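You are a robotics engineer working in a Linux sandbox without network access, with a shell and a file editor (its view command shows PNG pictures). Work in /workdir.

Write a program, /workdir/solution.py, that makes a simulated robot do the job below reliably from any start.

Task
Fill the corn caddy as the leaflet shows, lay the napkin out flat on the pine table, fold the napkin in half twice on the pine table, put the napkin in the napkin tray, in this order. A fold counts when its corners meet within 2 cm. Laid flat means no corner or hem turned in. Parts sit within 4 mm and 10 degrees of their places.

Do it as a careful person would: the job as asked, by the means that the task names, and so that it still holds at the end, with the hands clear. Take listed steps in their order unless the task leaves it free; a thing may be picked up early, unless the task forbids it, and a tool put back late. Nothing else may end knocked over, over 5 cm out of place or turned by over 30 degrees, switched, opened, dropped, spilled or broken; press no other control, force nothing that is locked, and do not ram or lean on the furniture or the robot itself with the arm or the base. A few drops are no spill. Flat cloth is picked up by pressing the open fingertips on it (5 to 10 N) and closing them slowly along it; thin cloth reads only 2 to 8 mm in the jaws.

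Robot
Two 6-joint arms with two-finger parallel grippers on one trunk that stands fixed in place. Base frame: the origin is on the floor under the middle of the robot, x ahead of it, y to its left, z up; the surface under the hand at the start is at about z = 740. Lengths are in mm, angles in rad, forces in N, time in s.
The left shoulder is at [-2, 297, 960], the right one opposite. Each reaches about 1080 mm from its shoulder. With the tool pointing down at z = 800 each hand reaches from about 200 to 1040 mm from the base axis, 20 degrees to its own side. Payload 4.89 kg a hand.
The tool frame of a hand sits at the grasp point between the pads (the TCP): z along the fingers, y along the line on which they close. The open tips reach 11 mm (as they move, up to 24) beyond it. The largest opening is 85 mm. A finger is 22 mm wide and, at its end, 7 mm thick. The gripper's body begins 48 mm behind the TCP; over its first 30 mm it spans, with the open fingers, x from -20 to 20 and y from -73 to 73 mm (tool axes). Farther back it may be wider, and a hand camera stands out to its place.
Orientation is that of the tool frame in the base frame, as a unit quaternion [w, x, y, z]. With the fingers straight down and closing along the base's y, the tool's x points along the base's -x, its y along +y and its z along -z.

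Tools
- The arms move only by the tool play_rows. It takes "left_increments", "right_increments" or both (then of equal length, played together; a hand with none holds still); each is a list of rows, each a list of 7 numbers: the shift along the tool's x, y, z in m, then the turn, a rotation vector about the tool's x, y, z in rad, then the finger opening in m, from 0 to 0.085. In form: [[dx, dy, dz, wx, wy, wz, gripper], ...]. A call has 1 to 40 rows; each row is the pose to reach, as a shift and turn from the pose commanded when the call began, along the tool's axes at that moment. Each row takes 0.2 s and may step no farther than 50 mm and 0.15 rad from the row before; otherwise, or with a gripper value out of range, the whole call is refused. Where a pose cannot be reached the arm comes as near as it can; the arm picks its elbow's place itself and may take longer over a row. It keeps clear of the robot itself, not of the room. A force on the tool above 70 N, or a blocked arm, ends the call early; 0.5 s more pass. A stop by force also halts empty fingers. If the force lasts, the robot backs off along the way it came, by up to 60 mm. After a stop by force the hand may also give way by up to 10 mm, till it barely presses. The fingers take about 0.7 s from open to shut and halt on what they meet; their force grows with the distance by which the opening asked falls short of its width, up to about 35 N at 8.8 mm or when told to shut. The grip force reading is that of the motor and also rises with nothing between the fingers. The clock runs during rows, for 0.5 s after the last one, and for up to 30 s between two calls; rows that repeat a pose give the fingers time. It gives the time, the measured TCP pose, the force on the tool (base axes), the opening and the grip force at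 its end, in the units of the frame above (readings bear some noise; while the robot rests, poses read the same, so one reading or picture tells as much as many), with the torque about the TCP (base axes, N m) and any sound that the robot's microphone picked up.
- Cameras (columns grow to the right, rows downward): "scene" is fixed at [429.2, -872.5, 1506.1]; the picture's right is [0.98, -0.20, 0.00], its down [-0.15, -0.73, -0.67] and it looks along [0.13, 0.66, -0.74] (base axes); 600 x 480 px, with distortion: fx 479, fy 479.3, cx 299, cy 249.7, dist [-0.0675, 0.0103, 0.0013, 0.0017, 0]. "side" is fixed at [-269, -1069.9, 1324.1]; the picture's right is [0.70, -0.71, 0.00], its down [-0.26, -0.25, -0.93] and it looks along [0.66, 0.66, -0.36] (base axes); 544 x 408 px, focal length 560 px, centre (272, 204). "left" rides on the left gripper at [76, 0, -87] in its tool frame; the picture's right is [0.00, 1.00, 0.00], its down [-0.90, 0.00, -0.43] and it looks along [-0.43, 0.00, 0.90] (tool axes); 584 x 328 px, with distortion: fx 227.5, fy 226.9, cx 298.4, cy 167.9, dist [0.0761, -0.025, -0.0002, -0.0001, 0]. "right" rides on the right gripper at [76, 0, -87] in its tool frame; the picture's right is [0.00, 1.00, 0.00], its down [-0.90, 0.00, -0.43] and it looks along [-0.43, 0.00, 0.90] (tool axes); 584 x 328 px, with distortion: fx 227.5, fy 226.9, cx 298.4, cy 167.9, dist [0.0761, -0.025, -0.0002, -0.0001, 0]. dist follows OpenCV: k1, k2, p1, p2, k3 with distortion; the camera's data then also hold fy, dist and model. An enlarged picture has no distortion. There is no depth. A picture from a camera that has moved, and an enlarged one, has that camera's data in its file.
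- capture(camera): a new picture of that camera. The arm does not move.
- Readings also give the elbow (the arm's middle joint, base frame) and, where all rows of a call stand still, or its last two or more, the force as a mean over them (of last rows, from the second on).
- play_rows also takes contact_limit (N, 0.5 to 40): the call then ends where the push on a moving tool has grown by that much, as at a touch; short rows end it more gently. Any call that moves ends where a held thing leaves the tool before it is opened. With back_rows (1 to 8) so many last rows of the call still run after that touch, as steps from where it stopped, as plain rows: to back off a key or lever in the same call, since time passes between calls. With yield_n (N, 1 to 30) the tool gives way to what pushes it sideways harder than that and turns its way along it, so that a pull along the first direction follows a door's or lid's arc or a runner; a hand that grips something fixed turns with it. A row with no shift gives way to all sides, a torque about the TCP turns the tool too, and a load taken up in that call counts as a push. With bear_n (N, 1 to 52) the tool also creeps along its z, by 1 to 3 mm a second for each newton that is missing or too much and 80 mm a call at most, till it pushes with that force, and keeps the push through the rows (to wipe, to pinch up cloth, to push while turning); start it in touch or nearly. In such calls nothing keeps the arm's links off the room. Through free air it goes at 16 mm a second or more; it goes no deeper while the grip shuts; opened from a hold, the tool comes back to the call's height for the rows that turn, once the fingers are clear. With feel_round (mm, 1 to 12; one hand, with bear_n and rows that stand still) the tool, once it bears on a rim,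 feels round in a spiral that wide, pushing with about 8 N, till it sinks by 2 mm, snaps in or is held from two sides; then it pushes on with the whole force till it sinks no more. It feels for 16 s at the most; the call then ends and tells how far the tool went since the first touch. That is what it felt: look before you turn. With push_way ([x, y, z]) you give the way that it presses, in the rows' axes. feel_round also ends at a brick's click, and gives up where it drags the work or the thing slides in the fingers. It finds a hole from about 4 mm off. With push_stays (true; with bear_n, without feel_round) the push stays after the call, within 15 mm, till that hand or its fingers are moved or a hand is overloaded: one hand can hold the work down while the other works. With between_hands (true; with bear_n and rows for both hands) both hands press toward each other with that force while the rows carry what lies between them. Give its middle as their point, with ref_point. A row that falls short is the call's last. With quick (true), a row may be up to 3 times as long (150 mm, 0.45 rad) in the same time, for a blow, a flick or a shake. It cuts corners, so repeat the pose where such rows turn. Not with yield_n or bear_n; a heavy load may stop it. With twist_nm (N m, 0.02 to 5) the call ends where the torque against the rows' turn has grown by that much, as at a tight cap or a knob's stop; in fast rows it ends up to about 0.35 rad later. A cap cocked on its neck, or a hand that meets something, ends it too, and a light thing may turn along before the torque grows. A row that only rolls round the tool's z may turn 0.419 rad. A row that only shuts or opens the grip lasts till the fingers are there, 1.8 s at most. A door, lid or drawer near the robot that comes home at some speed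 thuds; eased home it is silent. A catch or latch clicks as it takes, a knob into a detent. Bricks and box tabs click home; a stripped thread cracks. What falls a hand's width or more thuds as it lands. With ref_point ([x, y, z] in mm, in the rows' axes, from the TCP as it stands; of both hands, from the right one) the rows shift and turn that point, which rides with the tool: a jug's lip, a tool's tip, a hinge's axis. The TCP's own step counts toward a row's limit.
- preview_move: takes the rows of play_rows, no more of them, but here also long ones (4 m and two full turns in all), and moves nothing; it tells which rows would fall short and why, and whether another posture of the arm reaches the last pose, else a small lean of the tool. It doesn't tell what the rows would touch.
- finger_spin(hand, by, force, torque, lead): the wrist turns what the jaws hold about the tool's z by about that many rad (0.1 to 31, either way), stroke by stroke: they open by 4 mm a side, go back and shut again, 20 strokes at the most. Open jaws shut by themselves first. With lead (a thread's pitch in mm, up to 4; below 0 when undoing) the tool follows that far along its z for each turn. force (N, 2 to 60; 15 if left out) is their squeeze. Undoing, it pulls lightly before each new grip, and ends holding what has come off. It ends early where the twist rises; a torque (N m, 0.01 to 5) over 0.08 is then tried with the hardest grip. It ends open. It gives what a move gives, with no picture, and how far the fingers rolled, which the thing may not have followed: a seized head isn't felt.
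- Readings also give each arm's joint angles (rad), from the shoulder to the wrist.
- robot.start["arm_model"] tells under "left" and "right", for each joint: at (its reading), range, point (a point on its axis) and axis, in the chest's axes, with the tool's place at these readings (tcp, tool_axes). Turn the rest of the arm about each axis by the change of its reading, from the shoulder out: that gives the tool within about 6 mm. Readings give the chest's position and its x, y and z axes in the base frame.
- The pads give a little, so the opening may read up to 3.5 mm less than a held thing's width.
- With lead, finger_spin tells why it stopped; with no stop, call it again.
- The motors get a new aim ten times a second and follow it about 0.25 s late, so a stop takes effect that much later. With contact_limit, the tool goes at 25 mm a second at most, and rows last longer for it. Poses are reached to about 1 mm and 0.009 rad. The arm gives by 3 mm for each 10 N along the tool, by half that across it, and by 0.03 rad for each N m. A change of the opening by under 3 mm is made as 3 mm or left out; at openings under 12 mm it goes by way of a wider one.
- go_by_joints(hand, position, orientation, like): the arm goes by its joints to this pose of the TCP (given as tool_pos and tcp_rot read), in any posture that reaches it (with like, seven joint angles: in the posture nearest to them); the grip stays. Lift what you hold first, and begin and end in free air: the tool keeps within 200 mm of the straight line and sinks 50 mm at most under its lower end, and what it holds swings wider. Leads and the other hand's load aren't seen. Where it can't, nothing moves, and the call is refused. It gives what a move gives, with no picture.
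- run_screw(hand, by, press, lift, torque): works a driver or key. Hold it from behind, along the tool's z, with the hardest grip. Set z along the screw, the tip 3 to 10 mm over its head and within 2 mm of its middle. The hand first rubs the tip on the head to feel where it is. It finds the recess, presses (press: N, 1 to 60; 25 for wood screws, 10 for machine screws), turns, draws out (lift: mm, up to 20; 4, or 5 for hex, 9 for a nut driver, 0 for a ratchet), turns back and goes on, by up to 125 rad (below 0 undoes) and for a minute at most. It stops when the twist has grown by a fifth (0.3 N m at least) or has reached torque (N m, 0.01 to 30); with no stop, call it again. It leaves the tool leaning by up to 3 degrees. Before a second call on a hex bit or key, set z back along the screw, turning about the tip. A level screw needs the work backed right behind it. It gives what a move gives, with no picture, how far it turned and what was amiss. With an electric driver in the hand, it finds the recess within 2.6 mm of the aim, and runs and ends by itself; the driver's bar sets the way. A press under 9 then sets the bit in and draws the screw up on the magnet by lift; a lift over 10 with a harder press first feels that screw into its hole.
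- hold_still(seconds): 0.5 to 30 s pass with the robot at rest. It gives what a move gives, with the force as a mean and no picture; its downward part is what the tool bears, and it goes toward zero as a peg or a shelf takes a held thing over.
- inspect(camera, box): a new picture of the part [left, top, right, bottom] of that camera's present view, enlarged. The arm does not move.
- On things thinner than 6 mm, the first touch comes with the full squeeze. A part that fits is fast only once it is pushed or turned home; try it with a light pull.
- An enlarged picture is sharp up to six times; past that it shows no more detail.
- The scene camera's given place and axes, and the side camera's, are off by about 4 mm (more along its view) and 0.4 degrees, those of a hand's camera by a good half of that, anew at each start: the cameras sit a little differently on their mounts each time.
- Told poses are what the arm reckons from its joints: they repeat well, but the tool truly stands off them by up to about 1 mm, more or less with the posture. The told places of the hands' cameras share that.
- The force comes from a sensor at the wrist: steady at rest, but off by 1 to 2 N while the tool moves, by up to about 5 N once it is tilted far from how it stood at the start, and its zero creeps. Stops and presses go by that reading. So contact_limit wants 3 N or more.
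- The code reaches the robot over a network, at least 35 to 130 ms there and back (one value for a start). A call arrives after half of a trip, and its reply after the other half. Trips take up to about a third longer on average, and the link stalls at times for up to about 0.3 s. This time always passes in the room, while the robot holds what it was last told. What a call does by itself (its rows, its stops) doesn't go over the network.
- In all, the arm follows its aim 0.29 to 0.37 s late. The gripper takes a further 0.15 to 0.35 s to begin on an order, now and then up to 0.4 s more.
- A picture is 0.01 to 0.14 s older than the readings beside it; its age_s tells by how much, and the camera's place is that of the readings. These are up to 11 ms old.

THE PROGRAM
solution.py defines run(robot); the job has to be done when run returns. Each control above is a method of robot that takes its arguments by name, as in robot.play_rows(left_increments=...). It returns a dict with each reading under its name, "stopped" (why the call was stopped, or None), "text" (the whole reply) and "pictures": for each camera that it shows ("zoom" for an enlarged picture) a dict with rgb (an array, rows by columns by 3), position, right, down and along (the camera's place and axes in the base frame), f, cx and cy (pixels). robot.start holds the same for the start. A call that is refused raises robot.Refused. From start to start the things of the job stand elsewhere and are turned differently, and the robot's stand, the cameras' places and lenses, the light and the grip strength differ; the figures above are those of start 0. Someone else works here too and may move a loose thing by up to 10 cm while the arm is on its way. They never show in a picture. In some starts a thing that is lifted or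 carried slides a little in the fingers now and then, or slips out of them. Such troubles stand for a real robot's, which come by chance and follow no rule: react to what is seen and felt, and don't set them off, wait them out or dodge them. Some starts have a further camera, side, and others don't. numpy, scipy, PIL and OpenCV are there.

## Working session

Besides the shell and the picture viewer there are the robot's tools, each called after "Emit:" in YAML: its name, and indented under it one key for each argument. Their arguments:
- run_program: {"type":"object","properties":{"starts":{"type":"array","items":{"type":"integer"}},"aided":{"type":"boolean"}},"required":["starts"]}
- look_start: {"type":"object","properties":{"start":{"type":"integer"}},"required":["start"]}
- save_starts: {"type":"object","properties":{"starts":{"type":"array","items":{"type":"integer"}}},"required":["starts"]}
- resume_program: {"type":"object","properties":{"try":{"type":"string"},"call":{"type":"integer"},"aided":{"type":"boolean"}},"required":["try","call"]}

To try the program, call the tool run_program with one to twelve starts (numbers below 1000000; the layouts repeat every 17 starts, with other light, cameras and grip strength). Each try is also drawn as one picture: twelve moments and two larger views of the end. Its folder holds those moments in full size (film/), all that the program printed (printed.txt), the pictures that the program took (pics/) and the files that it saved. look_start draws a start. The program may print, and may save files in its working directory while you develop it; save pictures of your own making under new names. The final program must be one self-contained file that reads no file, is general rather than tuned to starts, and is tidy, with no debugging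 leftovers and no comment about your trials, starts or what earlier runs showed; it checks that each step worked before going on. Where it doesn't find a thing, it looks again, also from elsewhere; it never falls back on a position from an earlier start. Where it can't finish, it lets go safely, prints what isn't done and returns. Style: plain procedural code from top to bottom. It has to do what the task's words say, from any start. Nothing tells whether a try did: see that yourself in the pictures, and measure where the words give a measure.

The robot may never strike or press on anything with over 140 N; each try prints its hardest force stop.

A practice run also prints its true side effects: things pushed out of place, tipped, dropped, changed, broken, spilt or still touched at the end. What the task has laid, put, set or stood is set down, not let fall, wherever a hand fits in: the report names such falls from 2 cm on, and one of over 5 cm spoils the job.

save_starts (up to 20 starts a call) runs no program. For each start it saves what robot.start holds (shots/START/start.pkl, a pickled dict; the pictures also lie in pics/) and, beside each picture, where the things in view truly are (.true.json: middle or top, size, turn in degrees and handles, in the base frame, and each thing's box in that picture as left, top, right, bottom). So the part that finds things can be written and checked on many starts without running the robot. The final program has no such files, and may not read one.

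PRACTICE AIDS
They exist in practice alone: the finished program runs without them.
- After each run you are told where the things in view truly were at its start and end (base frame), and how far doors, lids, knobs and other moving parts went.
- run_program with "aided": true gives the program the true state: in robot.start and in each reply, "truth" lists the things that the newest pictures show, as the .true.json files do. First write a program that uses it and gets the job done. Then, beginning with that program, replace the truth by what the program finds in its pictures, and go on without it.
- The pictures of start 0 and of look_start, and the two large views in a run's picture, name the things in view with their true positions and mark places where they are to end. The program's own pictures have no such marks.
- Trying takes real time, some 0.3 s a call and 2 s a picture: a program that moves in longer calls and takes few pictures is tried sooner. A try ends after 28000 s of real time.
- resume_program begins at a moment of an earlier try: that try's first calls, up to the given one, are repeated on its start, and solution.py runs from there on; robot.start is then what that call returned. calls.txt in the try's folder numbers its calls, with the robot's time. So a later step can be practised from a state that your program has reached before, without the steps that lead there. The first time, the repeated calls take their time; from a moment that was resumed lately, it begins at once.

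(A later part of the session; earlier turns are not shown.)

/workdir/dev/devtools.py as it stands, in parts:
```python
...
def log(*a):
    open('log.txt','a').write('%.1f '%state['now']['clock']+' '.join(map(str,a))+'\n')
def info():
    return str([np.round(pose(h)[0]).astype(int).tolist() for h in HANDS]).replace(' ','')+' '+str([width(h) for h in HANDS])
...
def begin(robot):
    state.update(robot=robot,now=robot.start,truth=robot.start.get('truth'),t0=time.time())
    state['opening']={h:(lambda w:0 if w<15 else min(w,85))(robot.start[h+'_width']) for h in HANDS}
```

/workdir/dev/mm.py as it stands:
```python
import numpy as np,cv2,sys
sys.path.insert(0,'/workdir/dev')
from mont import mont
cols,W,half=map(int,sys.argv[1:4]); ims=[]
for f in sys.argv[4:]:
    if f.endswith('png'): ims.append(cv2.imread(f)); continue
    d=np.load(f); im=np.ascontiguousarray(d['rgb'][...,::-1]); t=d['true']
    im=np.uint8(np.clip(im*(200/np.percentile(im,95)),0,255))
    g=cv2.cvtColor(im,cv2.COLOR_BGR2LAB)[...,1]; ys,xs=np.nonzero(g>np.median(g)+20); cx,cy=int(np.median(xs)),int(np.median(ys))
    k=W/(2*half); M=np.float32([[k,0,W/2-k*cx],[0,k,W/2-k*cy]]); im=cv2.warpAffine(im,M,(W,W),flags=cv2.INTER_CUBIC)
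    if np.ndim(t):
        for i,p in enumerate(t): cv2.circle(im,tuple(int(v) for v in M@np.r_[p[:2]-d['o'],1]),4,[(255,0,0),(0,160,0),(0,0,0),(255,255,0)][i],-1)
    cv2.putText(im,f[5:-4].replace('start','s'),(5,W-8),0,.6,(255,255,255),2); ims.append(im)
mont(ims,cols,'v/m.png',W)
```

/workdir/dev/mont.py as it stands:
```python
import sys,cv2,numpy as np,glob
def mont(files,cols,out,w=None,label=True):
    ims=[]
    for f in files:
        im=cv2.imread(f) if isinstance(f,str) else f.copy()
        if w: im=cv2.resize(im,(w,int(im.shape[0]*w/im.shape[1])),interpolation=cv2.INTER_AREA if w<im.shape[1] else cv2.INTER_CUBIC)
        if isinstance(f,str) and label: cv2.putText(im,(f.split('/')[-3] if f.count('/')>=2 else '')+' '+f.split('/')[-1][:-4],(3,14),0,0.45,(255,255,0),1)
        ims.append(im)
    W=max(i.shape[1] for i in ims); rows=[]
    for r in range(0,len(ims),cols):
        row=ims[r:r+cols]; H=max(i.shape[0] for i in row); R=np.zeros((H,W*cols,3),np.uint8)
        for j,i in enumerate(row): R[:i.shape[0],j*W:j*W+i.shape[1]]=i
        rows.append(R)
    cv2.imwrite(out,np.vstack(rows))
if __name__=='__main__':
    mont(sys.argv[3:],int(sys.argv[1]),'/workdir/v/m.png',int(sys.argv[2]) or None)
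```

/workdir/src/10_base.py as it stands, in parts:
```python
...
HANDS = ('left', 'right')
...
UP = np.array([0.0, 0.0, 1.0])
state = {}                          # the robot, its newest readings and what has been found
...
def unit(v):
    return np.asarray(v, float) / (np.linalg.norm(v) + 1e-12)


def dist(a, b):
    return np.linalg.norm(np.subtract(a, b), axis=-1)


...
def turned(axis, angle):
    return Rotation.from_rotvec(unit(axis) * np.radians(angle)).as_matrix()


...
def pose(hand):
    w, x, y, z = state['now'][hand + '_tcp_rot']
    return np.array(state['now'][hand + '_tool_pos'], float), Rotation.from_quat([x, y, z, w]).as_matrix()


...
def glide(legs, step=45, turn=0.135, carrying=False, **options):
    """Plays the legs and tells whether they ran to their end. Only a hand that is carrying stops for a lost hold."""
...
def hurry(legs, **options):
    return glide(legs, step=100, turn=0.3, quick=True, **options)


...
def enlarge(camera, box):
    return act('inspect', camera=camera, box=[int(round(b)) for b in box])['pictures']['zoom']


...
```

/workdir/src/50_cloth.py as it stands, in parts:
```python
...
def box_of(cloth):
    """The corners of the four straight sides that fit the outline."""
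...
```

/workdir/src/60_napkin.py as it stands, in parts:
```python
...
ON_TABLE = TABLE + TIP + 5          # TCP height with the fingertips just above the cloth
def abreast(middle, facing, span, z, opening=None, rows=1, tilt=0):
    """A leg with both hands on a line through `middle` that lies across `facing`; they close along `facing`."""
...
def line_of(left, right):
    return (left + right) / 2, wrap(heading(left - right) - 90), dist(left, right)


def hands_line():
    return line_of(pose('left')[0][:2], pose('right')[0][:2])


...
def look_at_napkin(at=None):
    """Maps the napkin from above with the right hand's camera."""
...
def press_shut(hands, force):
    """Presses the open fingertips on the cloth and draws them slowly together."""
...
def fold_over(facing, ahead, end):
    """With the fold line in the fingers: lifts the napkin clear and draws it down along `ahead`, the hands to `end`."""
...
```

```bash
cd /workdir; for s in 0 2 3 6 7 8 10 11 12 13 14 16; do echo "== $s"; cut -c1-700 runs/017_start$s/log.txt | sed 's/play_rows stopped in//; s/; the commanded.*//; s/, /,/g'; done
```

```text
== 0
0.0 {'hem_opening': 36,'fold_pinch': (44,25),'tray_pinch': (50,18,25)}
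2.2 PREVIEW {'stopped': None,'text': 'left hand would fall short: row 2,3 (row 2: the arm would meet the other arm; short by 33.0 mm and 0.541 rad; no clear posture reaches the last pose from here)\nright hand would fall short: row 2,3 (row 2: the arm would meet the other arm; short by 33.0 mm and 0.541 rad; no clear posture reaches the last pose from here)','left hand would fall short': 'row 2,3 (row 2: the arm would meet the other arm; short by 33.0 mm and 0.541 rad; no clear posture reaches the last pose from here)','right hand would fall short': 'row 2,3 (row 2: the arm would meet the other arm; short by 33.0 mm and 0.541 rad; no clear posture reaches the last pose from here)','p
4.2 VIEW 1 share 0.23 open 0.22 miss None box [173,196,136,226] gaps [118,98,202,124,208,154] z [1,1,2,37] real 13
16.9 pinch 48 10 [[644,87,765],[540,-25,767]] [3.6,5.2]
22.3 stopped  row 2 (right hand): the force on the tool changed by as much as was asked; the 
22.3 stretch [[694,78,1186],[694,-146,1187]] [1.5,3.2]
30.7 VIEW 2 share 0.54 open 0.52 miss None box [261,286,201,340] gaps [162,212,235,256,354,250] z [1,1,-4,1] real 344
40.9 pinch 44 10 [[560,1,765],[507,-222,766]] [2.0,2.4]
45.1 stopped  row 1 (left hand): the force on the tool changed by as much as was asked; the c
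45.1 stretch [[382,89,1187],[383,-158,1187]] [2.0,2.4]
53.6 VIEW 3 share 0.85 open 0.82 miss None box [303,344,313,343] gaps [309,243,326,281,430,384] z [1,20,1,1] real 532
64.6 pinch 36 16 [[492,130,765],[494,-165,765]] [2.0,3.6]
77.6 VIEW 4 share 0.94 open 0.92 miss 7/7/31/31 box [344,338,350,330] gaps [336,301,312,341,444,467] z [1,1,1,1] real 700
77.6 pull
84.8 VIEW 5 share 0.99 open 0.97 miss 4/6/9/9 box [347,348,352,348] gaps [348,348,330,352,491,483] z [1,7,1,1] real 733
84.8 FOLD1
98.4 pinch 42 12 [[432,-42,765],[753,-40,765]] [4.1,2.0]
101.6 hang [[411,132,935],[726,132,933]] [2.0,2.0]
104.2 laid [[408,-112,769],[728,-113,770]] [2.0,2.0]
109.4 VIEW 6 share 0.51 open 0.49 miss None box [176,353,174,350] gaps [350,344,6,3,347,347] z [1,1,1,2] real 918
109.4 FOLD2
120.4 pinch 44 25 [[570,35,766],[568,-107,766]] [2.0,5.2]
120.4 LOST [[570,35,766],[568,-107,766]] [2.0,5.2]
127.0 VIEW 7 share 0.48 open 0.47 miss None box [177,338,176,327] gaps [327,322,5,3,324,325] z [1,1,1,2] real 1047
127.0 FOLD2
138.3 pinch 44 25 [[576,34,766],[574,-106,766]] [6.0,9.7]
141.5 hang [[708,32,928],[708,-103,928]] [2.4,3.2]
144.1 laid [[463,34,772],[462,-105,774]] [2.4,3.2]
150.1 VIEW 8 share 0.26 open 0.25 miss None box [174,174,178,183] gaps [8,17,9,6,13,8] z [3,2,2,2] real 1276
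150.1 TRAY
157.3 pinch 50 25 [[454,29,766],[456,-106,766]] [10.8,2.4]
161.5 hang [[643,362,895],[629,232,894]] [9.7,2.4]
164.3 in True [[466,380,776],[453,248,775]] [9.7,2.4]
169.5 VIEW 9 share 0.27 open 0.27 miss None box [172,191,189,176] gaps [36,16,97,70,85,81] z [38,8,10,11] real 1524
== 2
0.0 {'hem_opening': 44,'fold_pinch': (44,25),'tray_pinch': (50,18,25)}
4.2 VIEW 1 share 0.22 open 0.22 miss None box [191,145,174,188] gaps [105,102,179,156,236,98] z [1,1,2,44] real 14
17.8 pinch 48 10 [[677,-26,766],[591,-147,768]] [4.1,6.9]
23.2 stopped  row 2 (left hand): the force on the tool changed by as much as was asked; the c
23.2 stretch [[693,21,1188],[694,-217,1186]] [2.0,2.4]
32.9 VIEW 2 share 0.38 open 0.35 miss None box [172,250,177,285] gaps [100,149,251,259,304,258] z [7,1,-41,1] real 457
43.4 pinch 44 10 [[462,9,765],[465,-187,766]] [2.4,2.0]
47.3 stopped  row 1 (left hand): the force on the tool changed by as much as was asked; the c
47.3 stretch [[384,10,1187],[383,-204,1188]] [2.4,2.0]
55.9 VIEW 3 share 0.73 open 0.71 miss None box [319,292,295,307] gaps [249,334,273,315,409,413] z [1,13,1,1] real 677
65.1 pinch 44 10 [[758,-6,765],[466,-19,765]] [2.0,2.0]
76.8 VIEW 4 share 0.95 open 0.92 miss 48/9/12/48 box [335,329,352,348] gaps [338,347,310,345,480,467] z [1,12,1,1] real 821
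76.8 pull
84.2 VIEW 5 share 1.02 open 0.98 miss 9/9/7/7 box [347,351,356,354] gaps [346,351,340,351,496,485] z [1,12,1,1] real 863
84.2 FOLD1
95.4 pinch 42 12 [[430,-71,765],[751,-111,765]] [3.6,2.0]
98.6 hang [[409,70,935],[726,69,934]] [2.4,2.0]
101.1 laid [[407,-177,771],[728,-176,771]] [2.4,2.0]
106.2 VIEW 6 share 0.51 open 0.5 miss None box [173,353,174,359] gaps [10,6,350,355,354,351] z [1,1,2,4] real 1022
106.2 FOLD2
111.3 stopped  row 5 (left hand): the held thing left the tool
119.6 pinch 44 25 [[571,-24,766],[568,-163,765]] [4.8,2.4]
122.8 hang [[708,-30,928],[707,-166,928]] [2.0,2.0]
125.3 laid [[463,-30,770],[464,-167,770]] [2.0,2.0]
130.8 VIEW 7 share 0.31 open 0.31 miss None box [189,180,222,239] gaps [155,43,107,12,55,144] z [1,3,4,1] real 1299
== 3
0.0 {'hem_opening': 36,'fold_pinch': (48,18),'tray_pinch': (50,18,25)}
4.8 VIEW 1 share 0.22 open 0.22 miss None box [158,197,158,185] gaps [107,109,179,120,202,113] z [1,1,1,53] real 14
18.4 pinch 48 10 [[631,4,766],[526,-83,767]] [4.3,2.9]
24.9 stopped  row 2 (left hand): the force on the tool changed by as much as was asked; the c
24.9 stretch [[694,51,1188],[694,-199,1188]] [2.3,2.3]
35.8 VIEW 2 share 0.47 open 0.45 miss None box [160,329,241,313] gaps [192,79,250,311,319,291] z [1,1,1,1] real 472
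46.8 pinch 44 10 [[484,-57,765],[550,-211,765]] [3.6,4.0]
52.0 stopped  row 1 (right hand): the force on the tool changed by as much as was asked; the 
52.0 stretch [[384,27,1186],[382,-174,1187]] [2.0,2.0]
61.2 VIEW 3 share 0.66 open 0.63 miss None box [282,316,263,282] gaps [312,192,217,234,378,279] z [1,12,1,3] real 694
71.6 pinch 36 16 [[485,-117,765],[769,-146,766]] [4.9,5.6]
76.1 stopped  row 1 (right hand): the force on the tool changed by as much as was asked; the 
76.1 stretch [[692,82,1186],[693,-228,1187]] [2.0,2.0]
85.0 VIEW 4 share 0.86 open 0.83 miss None box [305,354,318,314] gaps [304,291,270,293,441,375] z [2,1,0,1] real 892
96.9 pinch 36 16 [[636,86,765],[655,-177,766]] [7.9,4.0]
101.8 stopped  row 1 (right hand): the force on the tool changed by as much as was asked; the 
101.8 stretch [[385,66,1185],[384,-213,1185]] [7.6,2.0]
115.7 VIEW 5 share 0.91 open 0.89 miss None box [320,350,326,338] gaps [332,312,300,320,447,448] z [4,13,7,3] real 1113
== 6
0.0 {'hem_opening': 44,'fold_pinch': (48,18),'tray_pinch': (50,18,25)}
3.9 VIEW 1 share 0.22 open 0.22 miss None box [159,177,155,213] gaps [108,120,180,115,199,110] z [1,1,5,62] real 13
18.6 pinch 48 10 [[645,11,767],[631,-130,765]] [6.9,6.0]
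22.8 stopped  row 1 (left hand): the force on the tool changed by as much as was asked; the c
22.8 stretch [[382,47,1186],[384,-130,1188]] [2.4,2.4]
32.1 VIEW 2 share 0.52 open 0.51 miss None box [298,244,213,267] gaps [229,165,262,219,345,262] z [1,3,1,15] real 415
45.0 pinch 44 10 [[519,1,765],[596,-181,765]] [2.0,5.2]
51.3 stopped  row 2 (left hand): the force on the tool changed by as much as was asked; the c
51.3 stretch [[693,117,1189],[693,-200,1190]] [2.0,2.0]
61.0 VIEW 3 share 0.86 open 0.85 miss None box [342,290,329,335] gaps [337,328,300,300,464,431] z [1,1,1,1] real 655
73.7 pinch 44 10 [[373,96,766],[669,81,764]] [2.0,2.8]
85.0 VIEW 4 share 0.86 open 0.85 miss None box [323,340,324,312] gaps [321,343,296,333,484,427] z [1,1,1,1] real 836
85.0 pull
92.4 VIEW 5 share 0.93 open 0.91 miss None box [337,347,313,349] gaps [348,351,294,344,493,451] z [1,1,1,1] real 880
103.6 pinch 44 10 [[449,141,765],[451,-168,765]] [2.0,2.0]
114.6 VIEW 6 share 0.91 open 0.9 miss 31/6/37/37 box [346,333,306,354] gaps [309,296,356,339,472,450] z [1,1,1,1] real 1055
114.6 pull
121.7 VIEW 7 share 0.97 open 0.97 miss 5/7/28/28 box [333,349,354,345] gaps [319,350,354,349,477,493] z [3,1,1,1] real 1091
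133.7 pinch 44 10 [[717,114,765],[710,-208,765]] [3.6,6.0]
135.1 stopped  row 4 (right hand): the held thing left the tool
135.1 LOST [[669,112,912],[664,-204,912]] [2.4,0.0]
145.1 VIEW 8 share 0.43 open 0.43 miss None box [216,329,157,400] gaps [166,147,234,244,101,375] z [1,1,14,3] real 1257
== 7
0.0 {'hem_opening': 36,'fold_pinch': (44,32),'tray_pinch': (50,18,25)}
4.2 VIEW 1 share 0.24 open 0.23 miss None box [188,166,162,215] gaps [114,109,202,126,215,170] z [1,1,1,7] real 12
16.0 pinch 48 10 [[700,49,766],[608,-79,766]] [3.6,6.0]
21.0 stopped  row 2 (right hand): the force on the tool changed by as much as was asked; the 
21.0 stretch [[742,52,1178],[745,-157,1186]] [3.2,2.4]
29.8 VIEW 2 share 0.38 open 0.36 miss None box [313,168,299,185] gaps [90,101,245,277,309,240] z [6,1,1,1] real 357
44.1 pinch 44 10 [[542,-8,765],[506,-165,765]] [3.2,2.0]
48.1 stopped  row 1 (left hand): the force on the tool changed by as much as was asked; the c
48.1 stretch [[432,38,1186],[433,-144,1186]] [1.6,2.0]
56.8 VIEW 3 share 0.65 open 0.63 miss None box [275,277,312,311] gaps [210,273,230,280,359,338] z [8,13,1,7] real 603
73.5 pinch 36 16 [[806,54,766],[528,49,765]] [2.0,2.8]
78.2 stopped  row 1 (left hand): the force on the tool changed by as much as was asked; the c
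78.2 stretch [[742,91,1183],[744,-193,1184]] [2.0,2.4]
86.5 VIEW 4 share 0.89 open 0.86 miss None box [340,297,352,341] gaps [315,263,317,276,444,378] z [0,12,-2,1] real 830
86.5 pull
93.5 VIEW 5 share 0.98 open 0.95 miss 6/6/48/48 box [339,351,354,347] gaps [347,273,345,316,496,401] z [1,10,5,1] real 864
104.7 pinch 36 16 [[752,111,766],[745,-204,765]] [4.8,5.2]
116.0 VIEW 6 share 0.91 open 0.89 miss None box [316,347,319,350] gaps [338,349,312,297,465,453] z [2,0,6,5] real 1015
116.0 pull
124.9 VIEW 7 share 0.93 open 0.92 miss None box [351,324,347,322] gaps [339,354,328,302,471,465] z [1,1,1,7] real 1053
136.4 pinch 36 16 [[487,105,765],[486,-222,765]] [3.2,2.0]
150.3 VIEW 8 share 0.93 open 0.91 miss None box [346,320,353,325] gaps [349,327,315,325,474,456] z [1,11,1,1] real 1220
== 8
0.0 {'hem_opening': 44,'fold_pinch': (44,32),'tray_pinch': (50,18,25)}
4.0 VIEW 1 share 0.23 open 0.23 miss None box [186,161,152,220] gaps [103,118,185,113,203,108] z [1,1,2,53] real 12
15.6 pinch 48 10 [[610,48,766],[621,-97,765]] [5.1,4.4]
20.2 stopped  row 1 (right hand): the force on the tool changed by as much as was asked; the 
20.2 stretch [[383,-18,1186],[383,-198,1187]] [2.4,2.4]
30.2 VIEW 2 share 0.55 open 0.54 miss None box [295,272,187,290] gaps [263,230,256,182,389,232] z [1,16,1,35] real 377
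40.7 pinch 44 10 [[526,-58,765],[601,-284,765]] [3.1,4.8]
46.4 stopped  row 2 (left hand): the force on the tool changed by as much as was asked; the c
46.4 stretch [[693,56,1189],[694,-272,1190]] [2.4,2.0]
54.7 VIEW 3 share 0.90 open 0.88 miss None box [352,313,335,320] gaps [330,340,312,328,483,442] z [1,1,1,1] real 581
54.7 pull
63.6 VIEW 4 share 0.98 open 0.96 miss 6/5/18/18 box [349,354,346,332] gaps [334,349,337,349,499,469] z [1,7,1,1] real 618
74.9 pinch 44 10 [[709,61,765],[708,-256,765]] [2.0,3.7]
86.1 VIEW 5 share 0.89 open 0.88 miss None box [354,322,340,301] gaps [346,344,263,334,447,462] z [1,11,1,1] real 766
86.1 pull
93.8 VIEW 6 share 0.95 open 0.93 miss 4/38/38/11 box [354,352,344,314] gaps [347,351,286,352,461,482] z [1,11,2,1] real 802
106.8 pinch 44 10 [[474,61,765],[450,-259,765]] [2.0,2.0]
119.7 VIEW 7 share 0.91 open 0.89 miss None box [308,350,321,351] gaps [335,355,285,315,476,438] z [1,1,1,1] real 968
119.7 pull
126.8 VIEW 8 share 0.92 open 0.91 miss None box [320,348,324,350] gaps [335,354,310,311,474,454] z [1,1,1,1] real 1003
138.2 pinch 44 10 [[712,73,765],[726,-249,765]] [6.5,3.7]
151.9 VIEW 9 share 0.93 open 0.91 miss None box [354,315,346,331] gaps [340,343,315,330,478,461] z [9,10,2,1] real 1175
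== 10
0.0 {'hem_opening': 36,'fold_pinch': (44,25),'tray_pinch': (54,22,18)}
4.1 VIEW 1 share 0.22 open 0.22 miss None box [194,139,158,217] gaps [105,116,178,120,195,110] z [1,1,1,63] real 14
17.1 pinch 48 10 [[632,11,766],[526,-89,767]] [2.8,3.1]
22.9 stopped  row 2 (right hand): the force on the tool changed by as much as was asked; the 
22.9 stretch [[593,17,1188],[594,-228,1187]] [2.8,2.8]
31.8 VIEW 2 share 0.34 open 0.32 miss None box [248,138,214,306] gaps [142,89,230,195,240,149] z [9,1,1,23] real 444
47.4 pinch 48 10 [[257,-18,767],[385,-109,765]] [7.8,1.9]
52.1 stopped  row 1 (left hand): the force on the tool changed by as much as was asked; the c
52.1 stretch [[284,-9,1187],[283,-202,1188]] [3.1,1.9]
62.1 VIEW 3 share 0.60 open 0.57 miss None box [328,310,205,303] gaps [320,100,260,236,329,266] z [33,12,1,1] real 801
66.0 stopped  row 4 (left hand): the held thing left the tool
74.2 pinch 36 16 [[390,-46,765],[530,-294,776]] [4.3,1.9]
78.6 stopped  row 1 (left hand): the force on the tool changed by as much as was asked; the c
78.6 stretch [[594,51,1187],[595,-262,1187]] [1.9,1.9]
87.2 VIEW 4 share 0.90 open 0.87 miss 4/17/25/28 box [319,360,322,326] gaps [319,304,311,343,461,441] z [11,1,1,1] real 996
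87.2 pull
94.3 VIEW 5 share 0.93 open 0.9 miss 6/5/25/29 box [315,356,345,335] gaps [317,334,329,343,486,448] z [13,1,1,1] real 1038
96.7 SHORT [[300,-243,900],[614,-226,903]] [35.6,35.6]
96.7 LOST [[300,-243,900],[614,-226,903]] [35.6,35.6]
101.4 VIEW 6 share 0.93 open 0.9 miss 5/6/26/28 box [316,354,344,336] gaps [317,334,329,343,486,448] z [13,1,1,1] real 1055
105.2 stopped  row 2 (right hand): the force on the tool passed its limit at 70 N (the reading
107.8 pinch 36 16 [[327,54,766],[316,-256,765]] [1.9,1.9]
120.8 VIEW 7 share 0.88 open 0.86 miss None box [303,356,316,341] gaps [311,343,295,291,458,419] z [1,1,1,1] real 1191
== 11
0.0 {'hem_opening': 44,'fold_pinch': (44,25),'tray_pinch': (54,22,18)}
3.9 VIEW 1 share 0.24 open 0.24 miss None box [192,169,165,208] gaps [112,109,178,112,190,139] z [1,1,1,56] real 12
15.5 pinch 48 10 [[483,146,766],[382,39,770]] [3.7,7.8]
20.1 stopped  row 2 (left hand): the force on the tool changed by as much as was asked; the c
20.1 stretch [[544,101,1187],[542,-107,1186]] [3.1,2.8]
29.0 VIEW 2 share 0.43 open 0.41 miss None box [291,204,283,238] gaps [152,107,168,285,222,270] z [1,1,3,1] real 411
40.5 pinch 48 10 [[327,107,765],[391,-17,765]] [2.5,4.3]
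44.6 stopped  row 1 (right hand): the force on the tool changed by as much as was asked; the 
44.6 stretch [[233,90,1188],[235,-92,1188]] [2.5,1.9]
53.0 VIEW 3 share 0.65 open 0.63 miss None box [241,323,269,315] gaps [235,299,194,279,339,366] z [1,12,1,0] real 646
65.6 pinch 44 10 [[601,68,766],[318,64,766]] [3.7,1.9]
69.8 stopped  row 1 (right hand): the force on the tool changed by as much as was asked; the 
69.8 stretch [[545,147,1187],[542,-149,1187]] [3.7,1.9]
78.5 VIEW 4 share 0.85 open 0.82 miss None box [322,323,319,320] gaps [340,300,292,267,432,417] z [1,11,2,5] real 864
92.0 pinch 44 10 [[469,149,766],[499,-139,766]] [4.3,4.0]
104.8 VIEW 5 share 0.81 open 0.78 miss None box [323,311,317,306] gaps [307,306,283,293,451,388] z [23,0,1,1] real 1083
117.0 pinch 44 10 [[405,162,766],[372,-128,766]] [4.0,1.9]
130.5 VIEW 6 share 0.85 open 0.83 miss None box [317,324,328,318] gaps [339,297,298,282,447,412] z [6,12,1,5] real 1299
== 12
0.0 {'hem_opening': 36,'fold_pinch': (48,18),'tray_pinch': (54,22,18)}
4.1 VIEW 1 share 0.23 open 0.22 miss None box [183,152,160,215] gaps [115,91,172,113,183,114] z [1,1,1,42] real 13
16.7 pinch 48 10 [[685,25,767],[671,-130,766]] [6.5,2.2]
21.4 stopped  row 1 (right hand): the force on the tool changed by as much as was asked; the 
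21.4 stretch [[385,15,1188],[382,-181,1187]] [4.3,2.2]
29.8 VIEW 2 share 0.49 open 0.48 miss None box [300,238,207,246] gaps [225,104,275,194,293,237] z [1,2,4,21] real 327
42.6 pinch 44 10 [[710,12,766],[500,-58,766]] [9.7,3.2]
47.2 stopped  row 2 (left hand): the force on the tool changed by as much as was asked; the c
47.2 stretch [[693,46,1186],[694,-214,1187]] [8.3,2.2]
56.1 VIEW 3 share 0.88 open 0.83 miss None box [310,349,326,334] gaps [325,272,263,315,388,438] z [1,1,2,1] real 536
56.1 pull
63.2 VIEW 4 share 0.98 open 0.93 miss 6/2/46/46 box [334,354,356,344] gaps [351,329,285,330,436,478] z [1,9,3,1] real 574
73.8 pinch 36 16 [[397,-188,766],[721,-186,765]] [4.3,2.2]
85.2 VIEW 5 share 0.93 open 0.9 miss None box [353,324,346,322] gaps [313,347,328,320,473,450] z [2,1,1,1] real 724
85.2 pull
92.2 VIEW 6 share 0.97 open 0.94 miss 11/4/28/28 box [354,342,350,331] gaps [322,355,343,342,491,470] z [1,1,1,1] real 758
103.8 pinch 36 16 [[735,78,766],[717,-244,765]] [4.3,4.0]
114.9 VIEW 7 share 0.92 open 0.89 miss None box [359,327,340,319] gaps [348,312,324,327,476,451] z [2,12,1,1] real 917
114.9 pull
122.5 VIEW 8 share 0.95 open 0.92 miss None box [327,362,323,346] gaps [352,312,348,326,485,460] z [1,6,1,1] real 964
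133.1 pinch 36 16 [[432,105,766],[462,-216,765]] [2.2,2.5]
145.8 VIEW 9 share 0.95 open 0.91 miss None box [328,355,324,351] gaps [336,350,339,294,463,469] z [1,2,1,10] real 1132
== 13
0.0 {'hem_opening': 44,'fold_pinch': (48,18),'tray_pinch': (54,22,18)}
4.0 VIEW 1 share 0.22 open 0.22 miss None box [171,143,216,180] gaps [103,127,183,97,185,112] z [1,1,1,61] real 14
16.0 pinch 48 10 [[595,32,766],[464,-48,768]] [5.2,3.5]
21.2 stopped  row 2 (left hand): the force on the tool changed by as much as was asked; the c
21.2 stretch [[593,40,1188],[594,-188,1187]] [2.4,3.1]
29.3 VIEW 2 share 0.30 open 0.29 miss None box [230,136,263,188] gaps [88,135,191,217,259,195] z [1,1,1,1] real 369
38.7 pinch 48 10 [[388,-4,766],[349,-213,766]] [2.1,2.1]
43.9 stopped  row 2 (left hand): the force on the tool changed by as much as was asked; the c
43.9 stretch [[283,76,1188],[283,-224,1189]] [2.1,2.1]
53.5 VIEW 3 share 0.87 open 0.86 miss None box [339,292,340,332] gaps [328,325,340,300,444,470] z [1,7,13,1] real 592
53.5 pull
60.6 VIEW 4 share 0.96 open 0.96 miss 8/7/7/7 box [343,343,345,341] gaps [343,337,349,338,481,486] z [3,5,13,1] real 628
60.6 FOLD1
70.2 pinch 42 12 [[306,-92,765],[625,-90,765]] [2.1,2.1]
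73.3 hang [[311,94,935],[624,93,934]] [2.1,2.1]
75.8 laid [[309,-152,770],[627,-152,769]] [2.1,2.1]
81.4 VIEW 5 share 0.50 open 0.5 miss None box [173,350,173,347] gaps [338,343,24,9,349,333] z [1,1,12,1] real 770
81.4 FOLD2
93.4 pinch 48 18 [[473,-3,766],[466,-145,766]] [10.5,3.5]
96.5 hang [[608,-5,933],[609,-143,932]] [10.5,3.5]
99.0 laid [[363,-5,769],[363,-145,770]] [10.5,3.5]
103.8 VIEW 6 share 0.27 open 0.27 miss None box [168,175,195,189] gaps [41,24,51,62,47,73] z [1,0,9,1] real 1011
== 14
0.0 {'hem_opening': 36,'fold_pinch': (44,32),'tray_pinch': (54,22,18)}
4.2 VIEW 1 share 0.23 open 0.23 miss None box [193,137,189,181] gaps [119,101,185,152,224,113] z [1,1,1,51] real 13
9.4 stopped  row 4 (right hand): the held thing left the tool
18.6 pinch 48 10 [[629,55,767],[514,-34,766]] [7.6,4.9]
24.8 stopped  row 3 (right hand): the force on the tool changed by as much as was asked; the 
24.8 stretch [[282,153,1189],[284,-110,1189]] [2.0,2.0]
33.4 VIEW 2 share 0.86 open 0.83 miss None box [340,316,348,321] gaps [283,286,332,216,441,331] z [1,3,1,2] real 333
42.6 stopped  row 8 (left hand): the force on the tool passed its limit at 70 N (the readings
43.5 pinch 36 16 [[420,231,766],[382,-71,765]] [2.0,2.3]
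54.7 VIEW 3 share 0.96 open 0.95 miss 11/6/33/33 box [338,347,351,336] gaps [341,296,333,348,450,481] z [4,2,1,1] real 491
54.7 pull
61.9 VIEW 4 share 1.00 open 1.0 miss 6/6/5/5 box [349,348,351,352] gaps [351,351,348,353,498,494] z [1,3,1,1] real 526
61.9 FOLD1
69.3 pinch 42 12 [[649,14,765],[328,18,765]] [2.0,2.0]
72.4 hang [[625,189,936],[311,189,934]] [2.0,2.0]
75.0 laid [[627,-57,770],[310,-57,771]] [2.0,2.0]
80.5 VIEW 5 share 0.51 open 0.5 miss None box [176,350,174,357] gaps [354,353,4,3,356,351] z [1,1,1,1] real 662
80.5 FOLD2
85.8 stopped  row 9 (right hand): the held thing left the tool
92.8 pinch 44 32 [[468,92,766],[470,-47,766]] [2.9,4.3]
96.0 hang [[318,89,929],[316,-45,928]] [2.0,2.0]
98.5 laid [[563,90,770],[564,-48,770]] [2.0,2.0]
104.0 VIEW 6 share 0.27 open 0.26 miss None box [182,190,176,174] gaps [8,16,21,22,20,28] z [1,1,1,1] real 915
104.0 TRAY
115.7 pinch 54 18 [[554,94,767],[550,-43,766]] [8.5,11.2]
120.1 hang [[263,423,900],[270,293,899]] [4.9,10.8]
122.8 in True [[443,430,776],[447,297,776]] [4.3,10.4]
132.5 VIEW 7 share 0.26 open 0.26 miss None box [160,197,186,171] gaps [11,28,27,12,17,2] z [7,8,7,7] real 1260
== 16
0.0 {'hem_opening': 44,'fold_pinch': (44,32),'tray_pinch': (54,22,18)}
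4.1 VIEW 1 share 0.23 open 0.22 miss None box [177,153,175,190] gaps [83,86,162,122,183,104] z [1,1,2,47] real 14
15.5 pinch 48 10 [[553,16,767],[520,-145,765]] [7.6,6.0]
20.5 stopped  row 2 (left hand): the force on the tool changed by as much as was asked; the c
20.5 stretch [[333,31,1189],[333,-207,1188]] [2.8,2.0]
30.1 VIEW 2 share 0.65 open 0.64 miss None box [315,361,214,279] gaps [338,154,313,187,340,269] z [1,2,2,14] real 309
40.8 pinch 44 10 [[464,14,765],[575,-274,765]] [5.2,2.0]
51.7 VIEW 3 share 0.84 open 0.82 miss None box [335,285,338,323] gaps [321,337,324,269,441,442] z [15,1,9,1] real 489
62.4 pinch 44 10 [[607,53,765],[580,-255,765]] [2.0,4.0]
73.7 VIEW 4 share 0.95 open 0.94 miss 1/21/21/5 box [353,346,334,328] gaps [350,330,332,348,489,473] z [1,12,1,1] real 642
73.7 pull
80.7 VIEW 5 share 0.98 open 0.97 miss 3/2/6/6 box [349,345,343,346] gaps [348,345,352,351,502,485] z [1,11,2,1] real 675
80.7 FOLD1
94.4 pinch 42 12 [[390,-87,765],[711,-92,765]] [4.8,4.8]
97.4 hang [[361,79,936],[675,78,934]] [2.0,2.0]
99.9 laid [[360,-166,770],[677,-166,770]] [2.0,2.0]
105.0 VIEW 6 share 0.50 open 0.51 miss None box [353,173,349,174] gaps [10,9,353,355,359,349] z [6,13,4,1] real 838
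105.0 FOLD2
116.1 pinch 44 32 [[520,-18,765],[522,-160,765]] [2.8,6.8]
119.1 hang [[657,-19,925],[657,-156,925]] [2.4,6.0]
121.6 laid [[413,-19,769],[412,-156,771]] [2.4,6.0]
126.1 VIEW 7 share 0.30 open 0.3 miss None box [231,179,203,216] gaps [41,147,59,149,87,167] z [5,4,1,1] real 1050
```

```bash
cd /workdir
python3 dev/mm.py 4 480 215 runs/017_start7/map0{4,5,6,7}.npz runs/017_start8/map0{5,6,7,8}.npz runs/017_start12/map0{5,6,7,8}.npz
```

```text
(no output)
```

View /workdir/v/m.png

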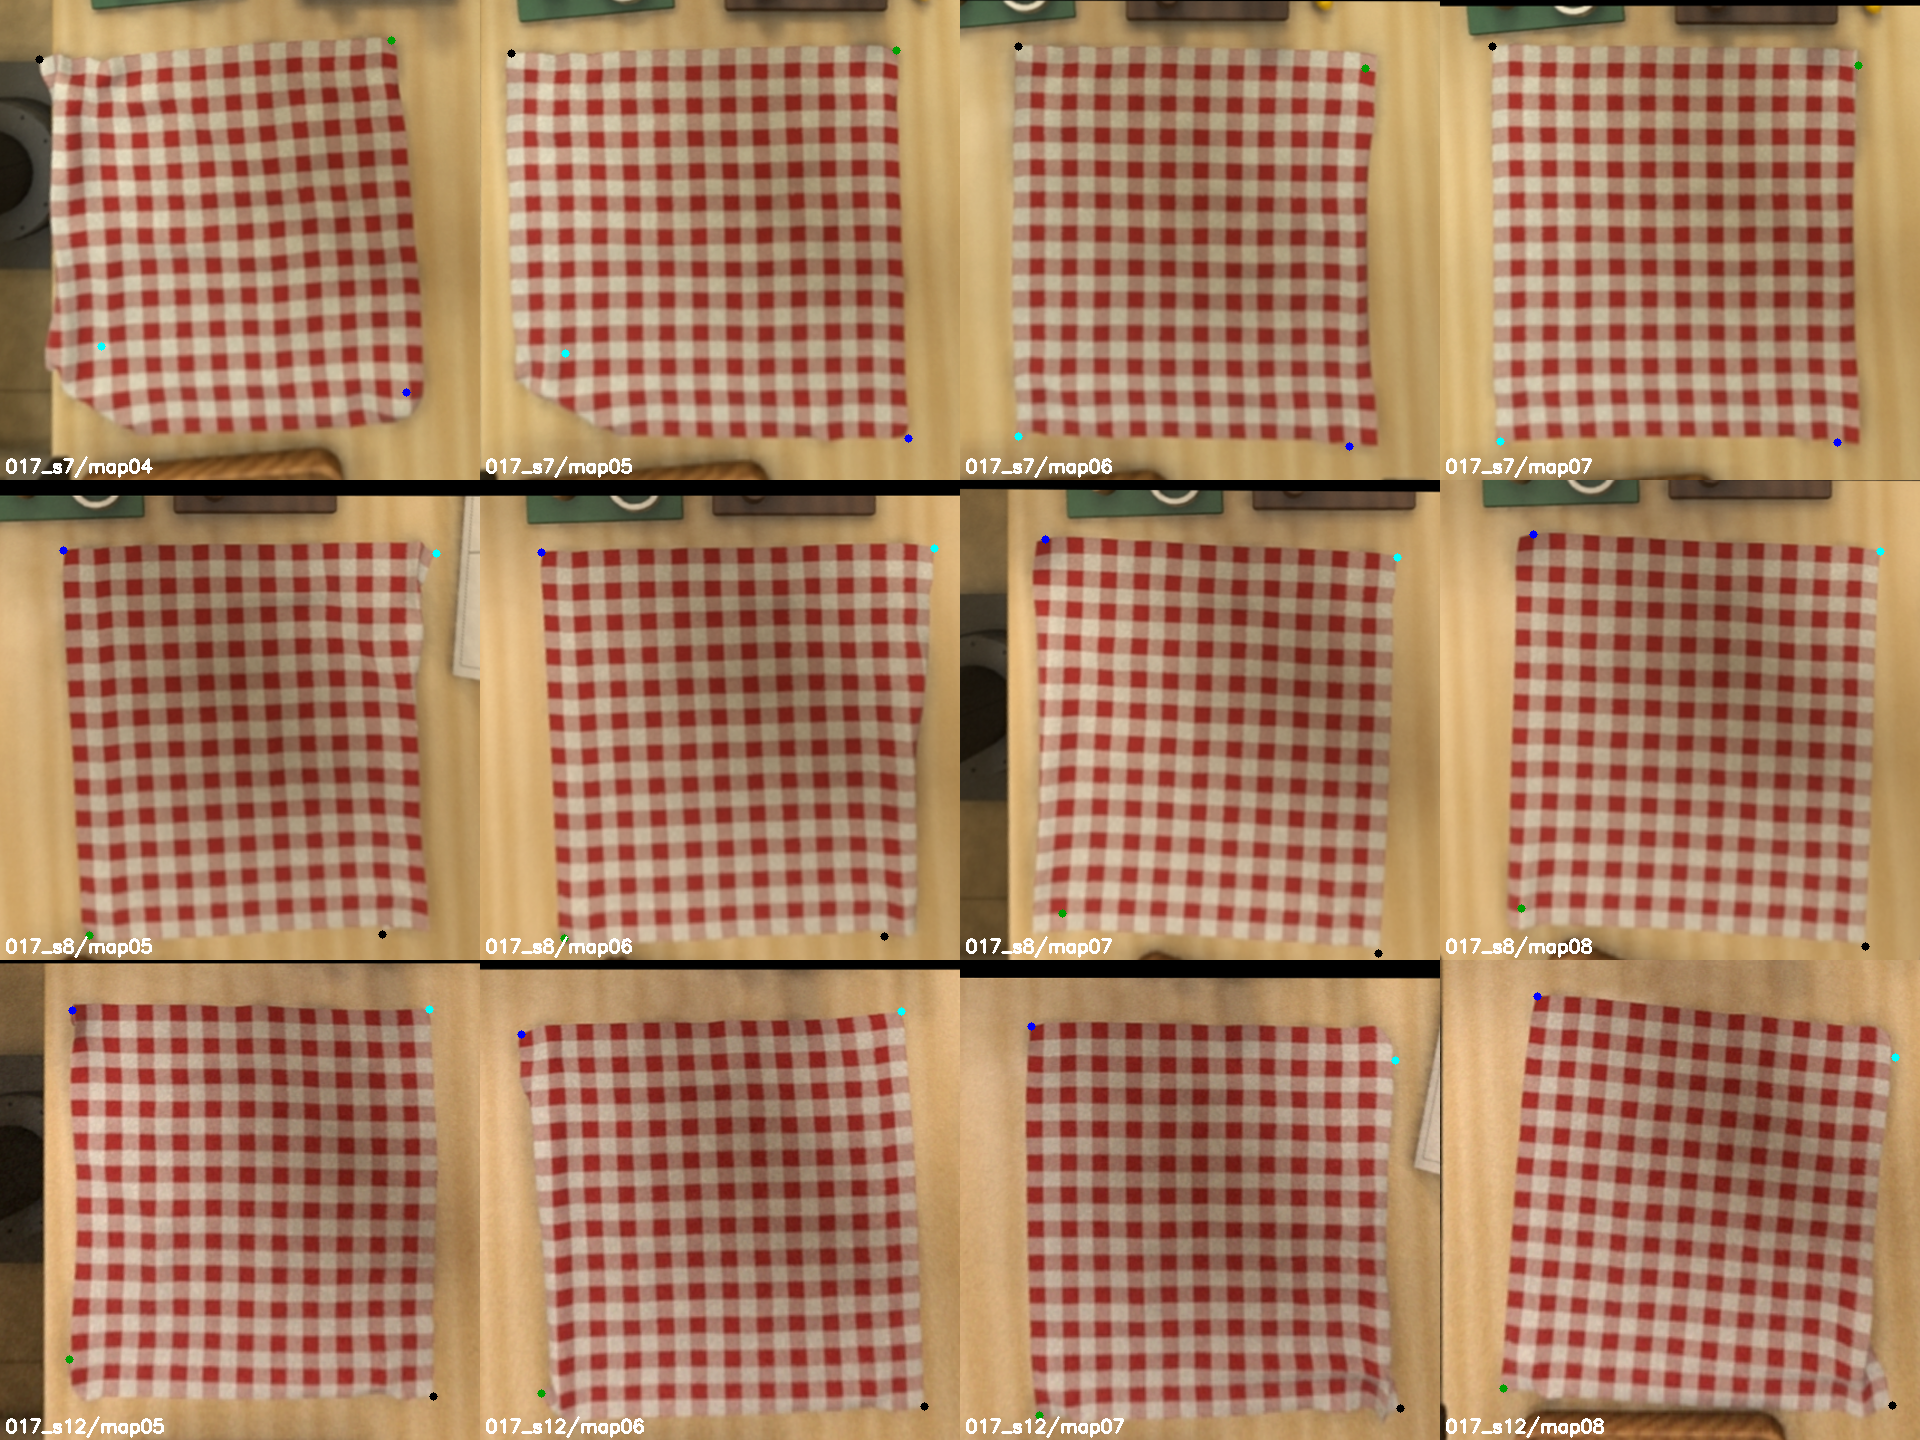

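```bash
cd /workdir; python3 dev/mm.py 4 420 140 runs/017_start0/map0{8,9}.npz runs/017_start14/map0{6,7}.npz runs/017_start2/map07.npz runs/017_start13/map06.npz runs/017_start16/map07.npz runs/017_start0/map07.npz
```

```text
(no output)
```

View /workdir/v/m.png

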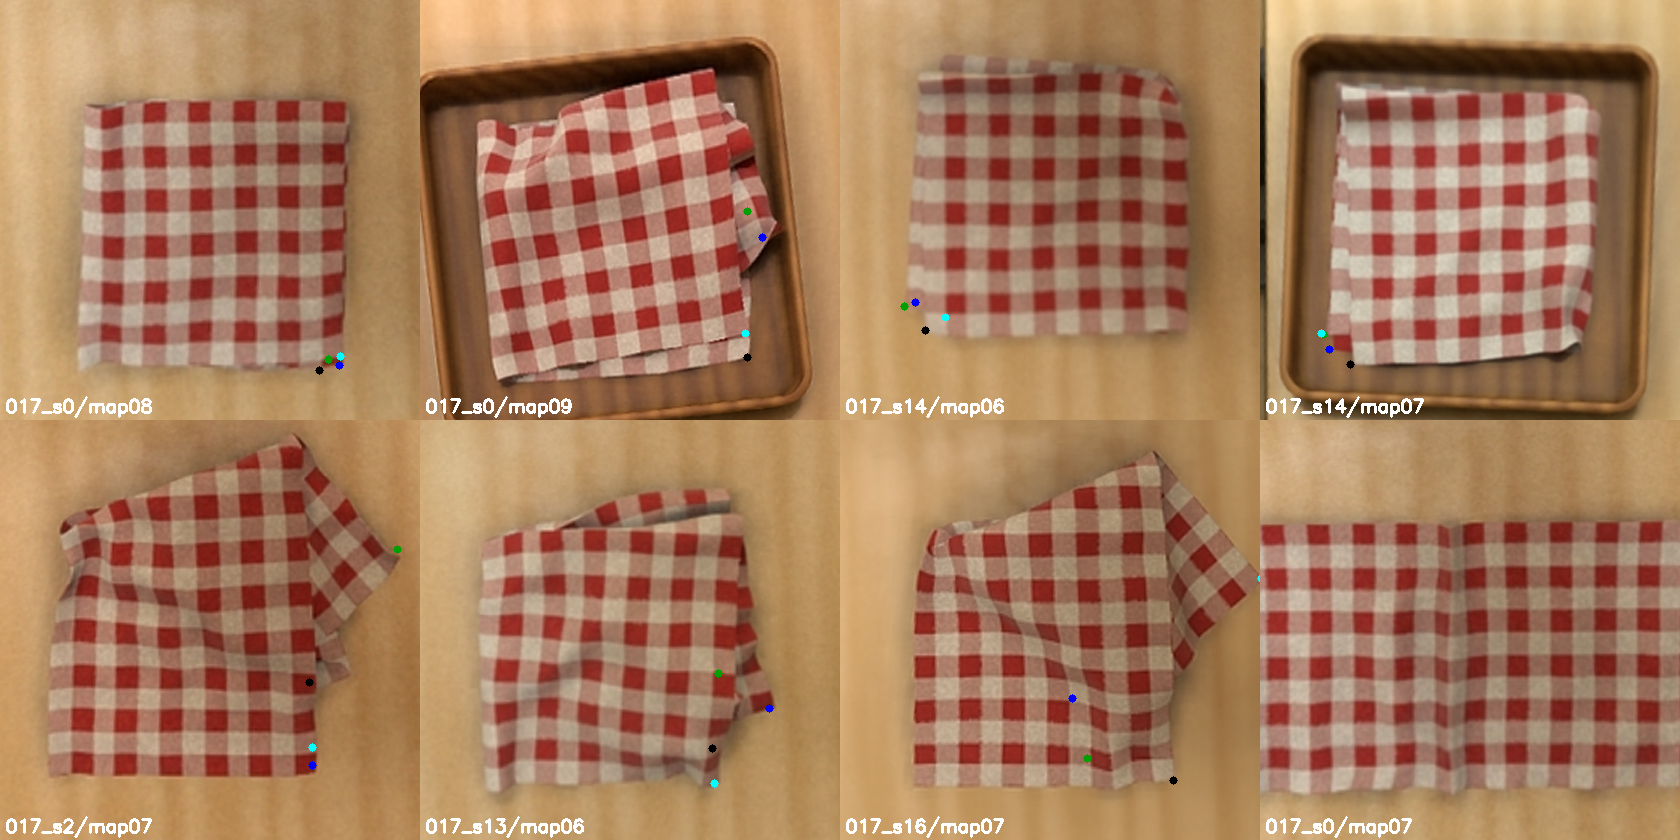

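```bash
cd /workdir; cat > dev/e11.py <<'E'
def counter(tag):
    for k in range(1000):
        try: os.mkdir('/tmp/%s_%d'%(tag,k)); return k
        except FileExistsError: pass
def slide_shut(lead,hem,move,force):
    opening=state['opening'][hem]; gaps_=[opening,*np.linspace(opening,13,int((opening-13)/3.3)+1)[1:],0,0,0]
    legs=[{h:() for h in HANDS}]; n=len(gaps_)
    for k,g in enumerate(gaps_):
        d=np.r_[move,0]*(k+1)/n
        legs.append({lead:(pose(lead)[0]+d+unit(d)*1.5,),hem:(pose(hem)[0]+d,None,g)})
    glide(legs+[{h:() for h in HANDS}]*2,bear_n=force)
def run(robot):
    begin(robot); k=counter('c11'); V=k%4; log('V',V)
    p=pose('right')[0]; state['lane']=p[:2]+(0,52)
    c=look_at_napkin(); box=box_of(c)+c['origin']
    k=int(dist(box[0],box[1])<dist(box[1],box[2]))
    ends=sorted([(box[k]+box[k+1])/2,(box[k+2]+box[(k+3)%4])/2],key=lambda p:-p[1]); along=unit(ends[0]-ends[1])
    l,r=ends[0]-along*(14 if V!=2 else 9),ends[1]+along*(10 if V!=2 else 28)
    m,f,s=line_of(l,r)
    hurry([abreast(m,f,240,900,42),abreast(m,f,s,830),abreast(m,f,s,ON_TABLE+1,rows=2)])
    press_shut(['right'],8); log('F',info())
    if V==2:
        glide([{'right':(pose('right')[0]+3*UP,)},{'right':(pose('right')[0]+3*UP-np.r_[along*14,0],),'left':(None,turned([1,0,0],-6)@pose('left')[1]),'rows':2}])
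        enlarge('left',[220,110,376,230]); press_shut(['left'],8)
        glide([{'right':(pose('right')[0]+np.r_[along*8,0],)}])
    else:
        slide_shut('right','left',-along*[80,80,0,50][V],[5,10,0,8][V])
    log('H',info()); m,f,s=hands_line()
    glide([abreast(m,f,s-4,800,rows=2)]); log('up',info()); enlarge('left',[200,110,396,260])
    fold_over(0,np.array([-1.,0]),state['lane']+(-120,0)); look_at_napkin()
E
cat src/10_base.py src/50_cloth.py src/60_napkin.py dev/devtools.py dev/e11.py > solution.py
```

```text
(no output)
```

Emit:
resume_program:
  try: "010_start11"
  call: 33
  aided: true

```text
start 11: the program ran to its end; ended at 111 s after 12 calls; force stops 0; side effects: none; picture: runs/018_start11/film.png
truly, at the start (base frame, mm): corn caddy middle [318.0, -331.0, 756.0], turned -94.0 degrees; salt shaker middle [531.0, -254.0, 784.0], turned -120.0 degrees; chili shaker middle [612.0, -430.0, 757.0], turned 89.0 degrees; lavender shaker middle [621.0, -239.0, 772.0], turned -121.0 degrees; butter cup middle [464.0, -509.0, 760.0], turned 149.0 degrees; butter cup lid middle [447.0, -366.0, 764.0], turned -73.0 degrees; corn holder middle [664.0, -298.0, 749.0], turned 21.0 degrees; corn holder middle [520.0, -413.0, 761.0], turned -135.0 degrees; napkin middle [439.0, 38.0, 761.0], its own corners [[450.0, -60.0, 741.0], [362.0, 9.0, 741.0], [498.0, 124.0, 741.0], [488.0, 30.0, 796.0]], 24% lying open; pine table top [598.0, -190.0, 740.0], turned 90.0 degrees; napkin tray top [349.0, 335.0, 746.0], turned -83.0 degrees; seasoning board middle [491.0, -327.0, 758.0], turned -92.0 degrees; caddy leaflet middle [808.0, -222.0, 873.0], turned -86.0 degrees; blue t-shirt middle [588.0, -816.0, 768.0], its own corners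 (two of the hem, then the upper outer ends) [[525.0, -798.0, 742.0], [554.0, -885.0, 742.0], [584.0, -912.0, 741.0], [544.0, -733.0, 741.0]], the middle of its top edge [688.0, -837.0, 742.0], 20% lying open
truly, at the end (base frame, mm): corn caddy middle [318.0, -331.0, 756.0], turned -94.0 degrees; salt shaker middle [531.0, -254.0, 784.0], turned -120.0 degrees; chili shaker middle [612.0, -430.0, 757.0], turned 89.0 degrees; lavender shaker middle [621.0, -239.0, 772.0], turned -121.0 degrees; butter cup middle [464.0, -509.0, 760.0], turned 149.0 degrees; butter cup lid middle [447.0, -366.0, 764.0], turned -73.0 degrees; corn holder middle [664.0, -298.0, 749.0], turned 21.0 degrees; corn holder middle [520.0, -413.0, 761.0], turned -135.0 degrees; napkin middle [392.0, 0.0, 744.0], its own corners [[480.0, 86.0, 742.0], [473.0, 80.0, 742.0], [460.0, 85.0, 741.0], [478.0, 82.0, 744.0]], 26% lying open; pine table top [598.0, -190.0, 740.0], turned 90.0 degrees; napkin tray top [349.0, 335.0, 746.0], turned -83.0 degrees; napkin tray middle [349.0, 335.0, 755.0], turned -83.0 degrees
```

Emit:
resume_program:
  try: "010_start11"
  call: 33
  aided: true

```text
start 11: the program ran to its end; ended at 111 s after 12 calls; force stops 0; side effects: none; picture: runs/019_start11/film.png
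truly, at the start (base frame, mm): corn caddy middle [318.0, -331.0, 756.0], turned -94.0 degrees; salt shaker middle [531.0, -254.0, 784.0], turned -120.0 degrees; chili shaker middle [612.0, -430.0, 757.0], turned 89.0 degrees; lavender shaker middle [621.0, -239.0, 772.0], turned -121.0 degrees; butter cup middle [464.0, -509.0, 760.0], turned 149.0 degrees; butter cup lid middle [447.0, -366.0, 764.0], turned -73.0 degrees; corn holder middle [664.0, -298.0, 749.0], turned 21.0 degrees; corn holder middle [520.0, -413.0, 761.0], turned -135.0 degrees; napkin middle [439.0, 38.0, 761.0], its own corners [[450.0, -60.0, 741.0], [362.0, 9.0, 741.0], [498.0, 124.0, 741.0], [488.0, 30.0, 796.0]], 24% lying open; pine table top [598.0, -190.0, 740.0], turned 90.0 degrees; napkin tray top [349.0, 335.0, 746.0], turned -83.0 degrees; seasoning board middle [491.0, -327.0, 758.0], turned -92.0 degrees; caddy leaflet middle [808.0, -222.0, 873.0], turned -86.0 degrees; blue t-shirt middle [588.0, -816.0, 768.0], its own corners (two of the hem, then the upper outer ends) [[525.0, -798.0, 742.0], [554.0, -885.0, 742.0], [584.0, -912.0, 741.0], [544.0, -733.0, 741.0]], the middle of its top edge [688.0, -837.0, 742.0], 20% lying open
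truly, at the end (base frame, mm): corn caddy middle [318.0, -331.0, 756.0], turned -94.0 degrees; salt shaker middle [531.0, -254.0, 784.0], turned -120.0 degrees; chili shaker middle [612.0, -430.0, 757.0], turned 89.0 degrees; lavender shaker middle [621.0, -239.0, 772.0], turned -121.0 degrees; butter cup middle [464.0, -509.0, 760.0], turned 149.0 degrees; butter cup lid middle [447.0, -366.0, 764.0], turned -73.0 degrees; corn holder middle [664.0, -298.0, 749.0], turned 21.0 degrees; corn holder middle [520.0, -413.0, 761.0], turned -135.0 degrees; napkin middle [390.0, 4.0, 743.0], its own corners [[478.0, 91.0, 742.0], [471.0, 85.0, 741.0], [458.0, 88.0, 741.0], [476.0, 89.0, 744.0]], 25% lying open; pine table top [598.0, -190.0, 740.0], turned 90.0 degrees; napkin tray top [349.0, 335.0, 746.0], turned -83.0 degrees; napkin tray middle [349.0, 335.0, 755.0], turned -83.0 degrees
```

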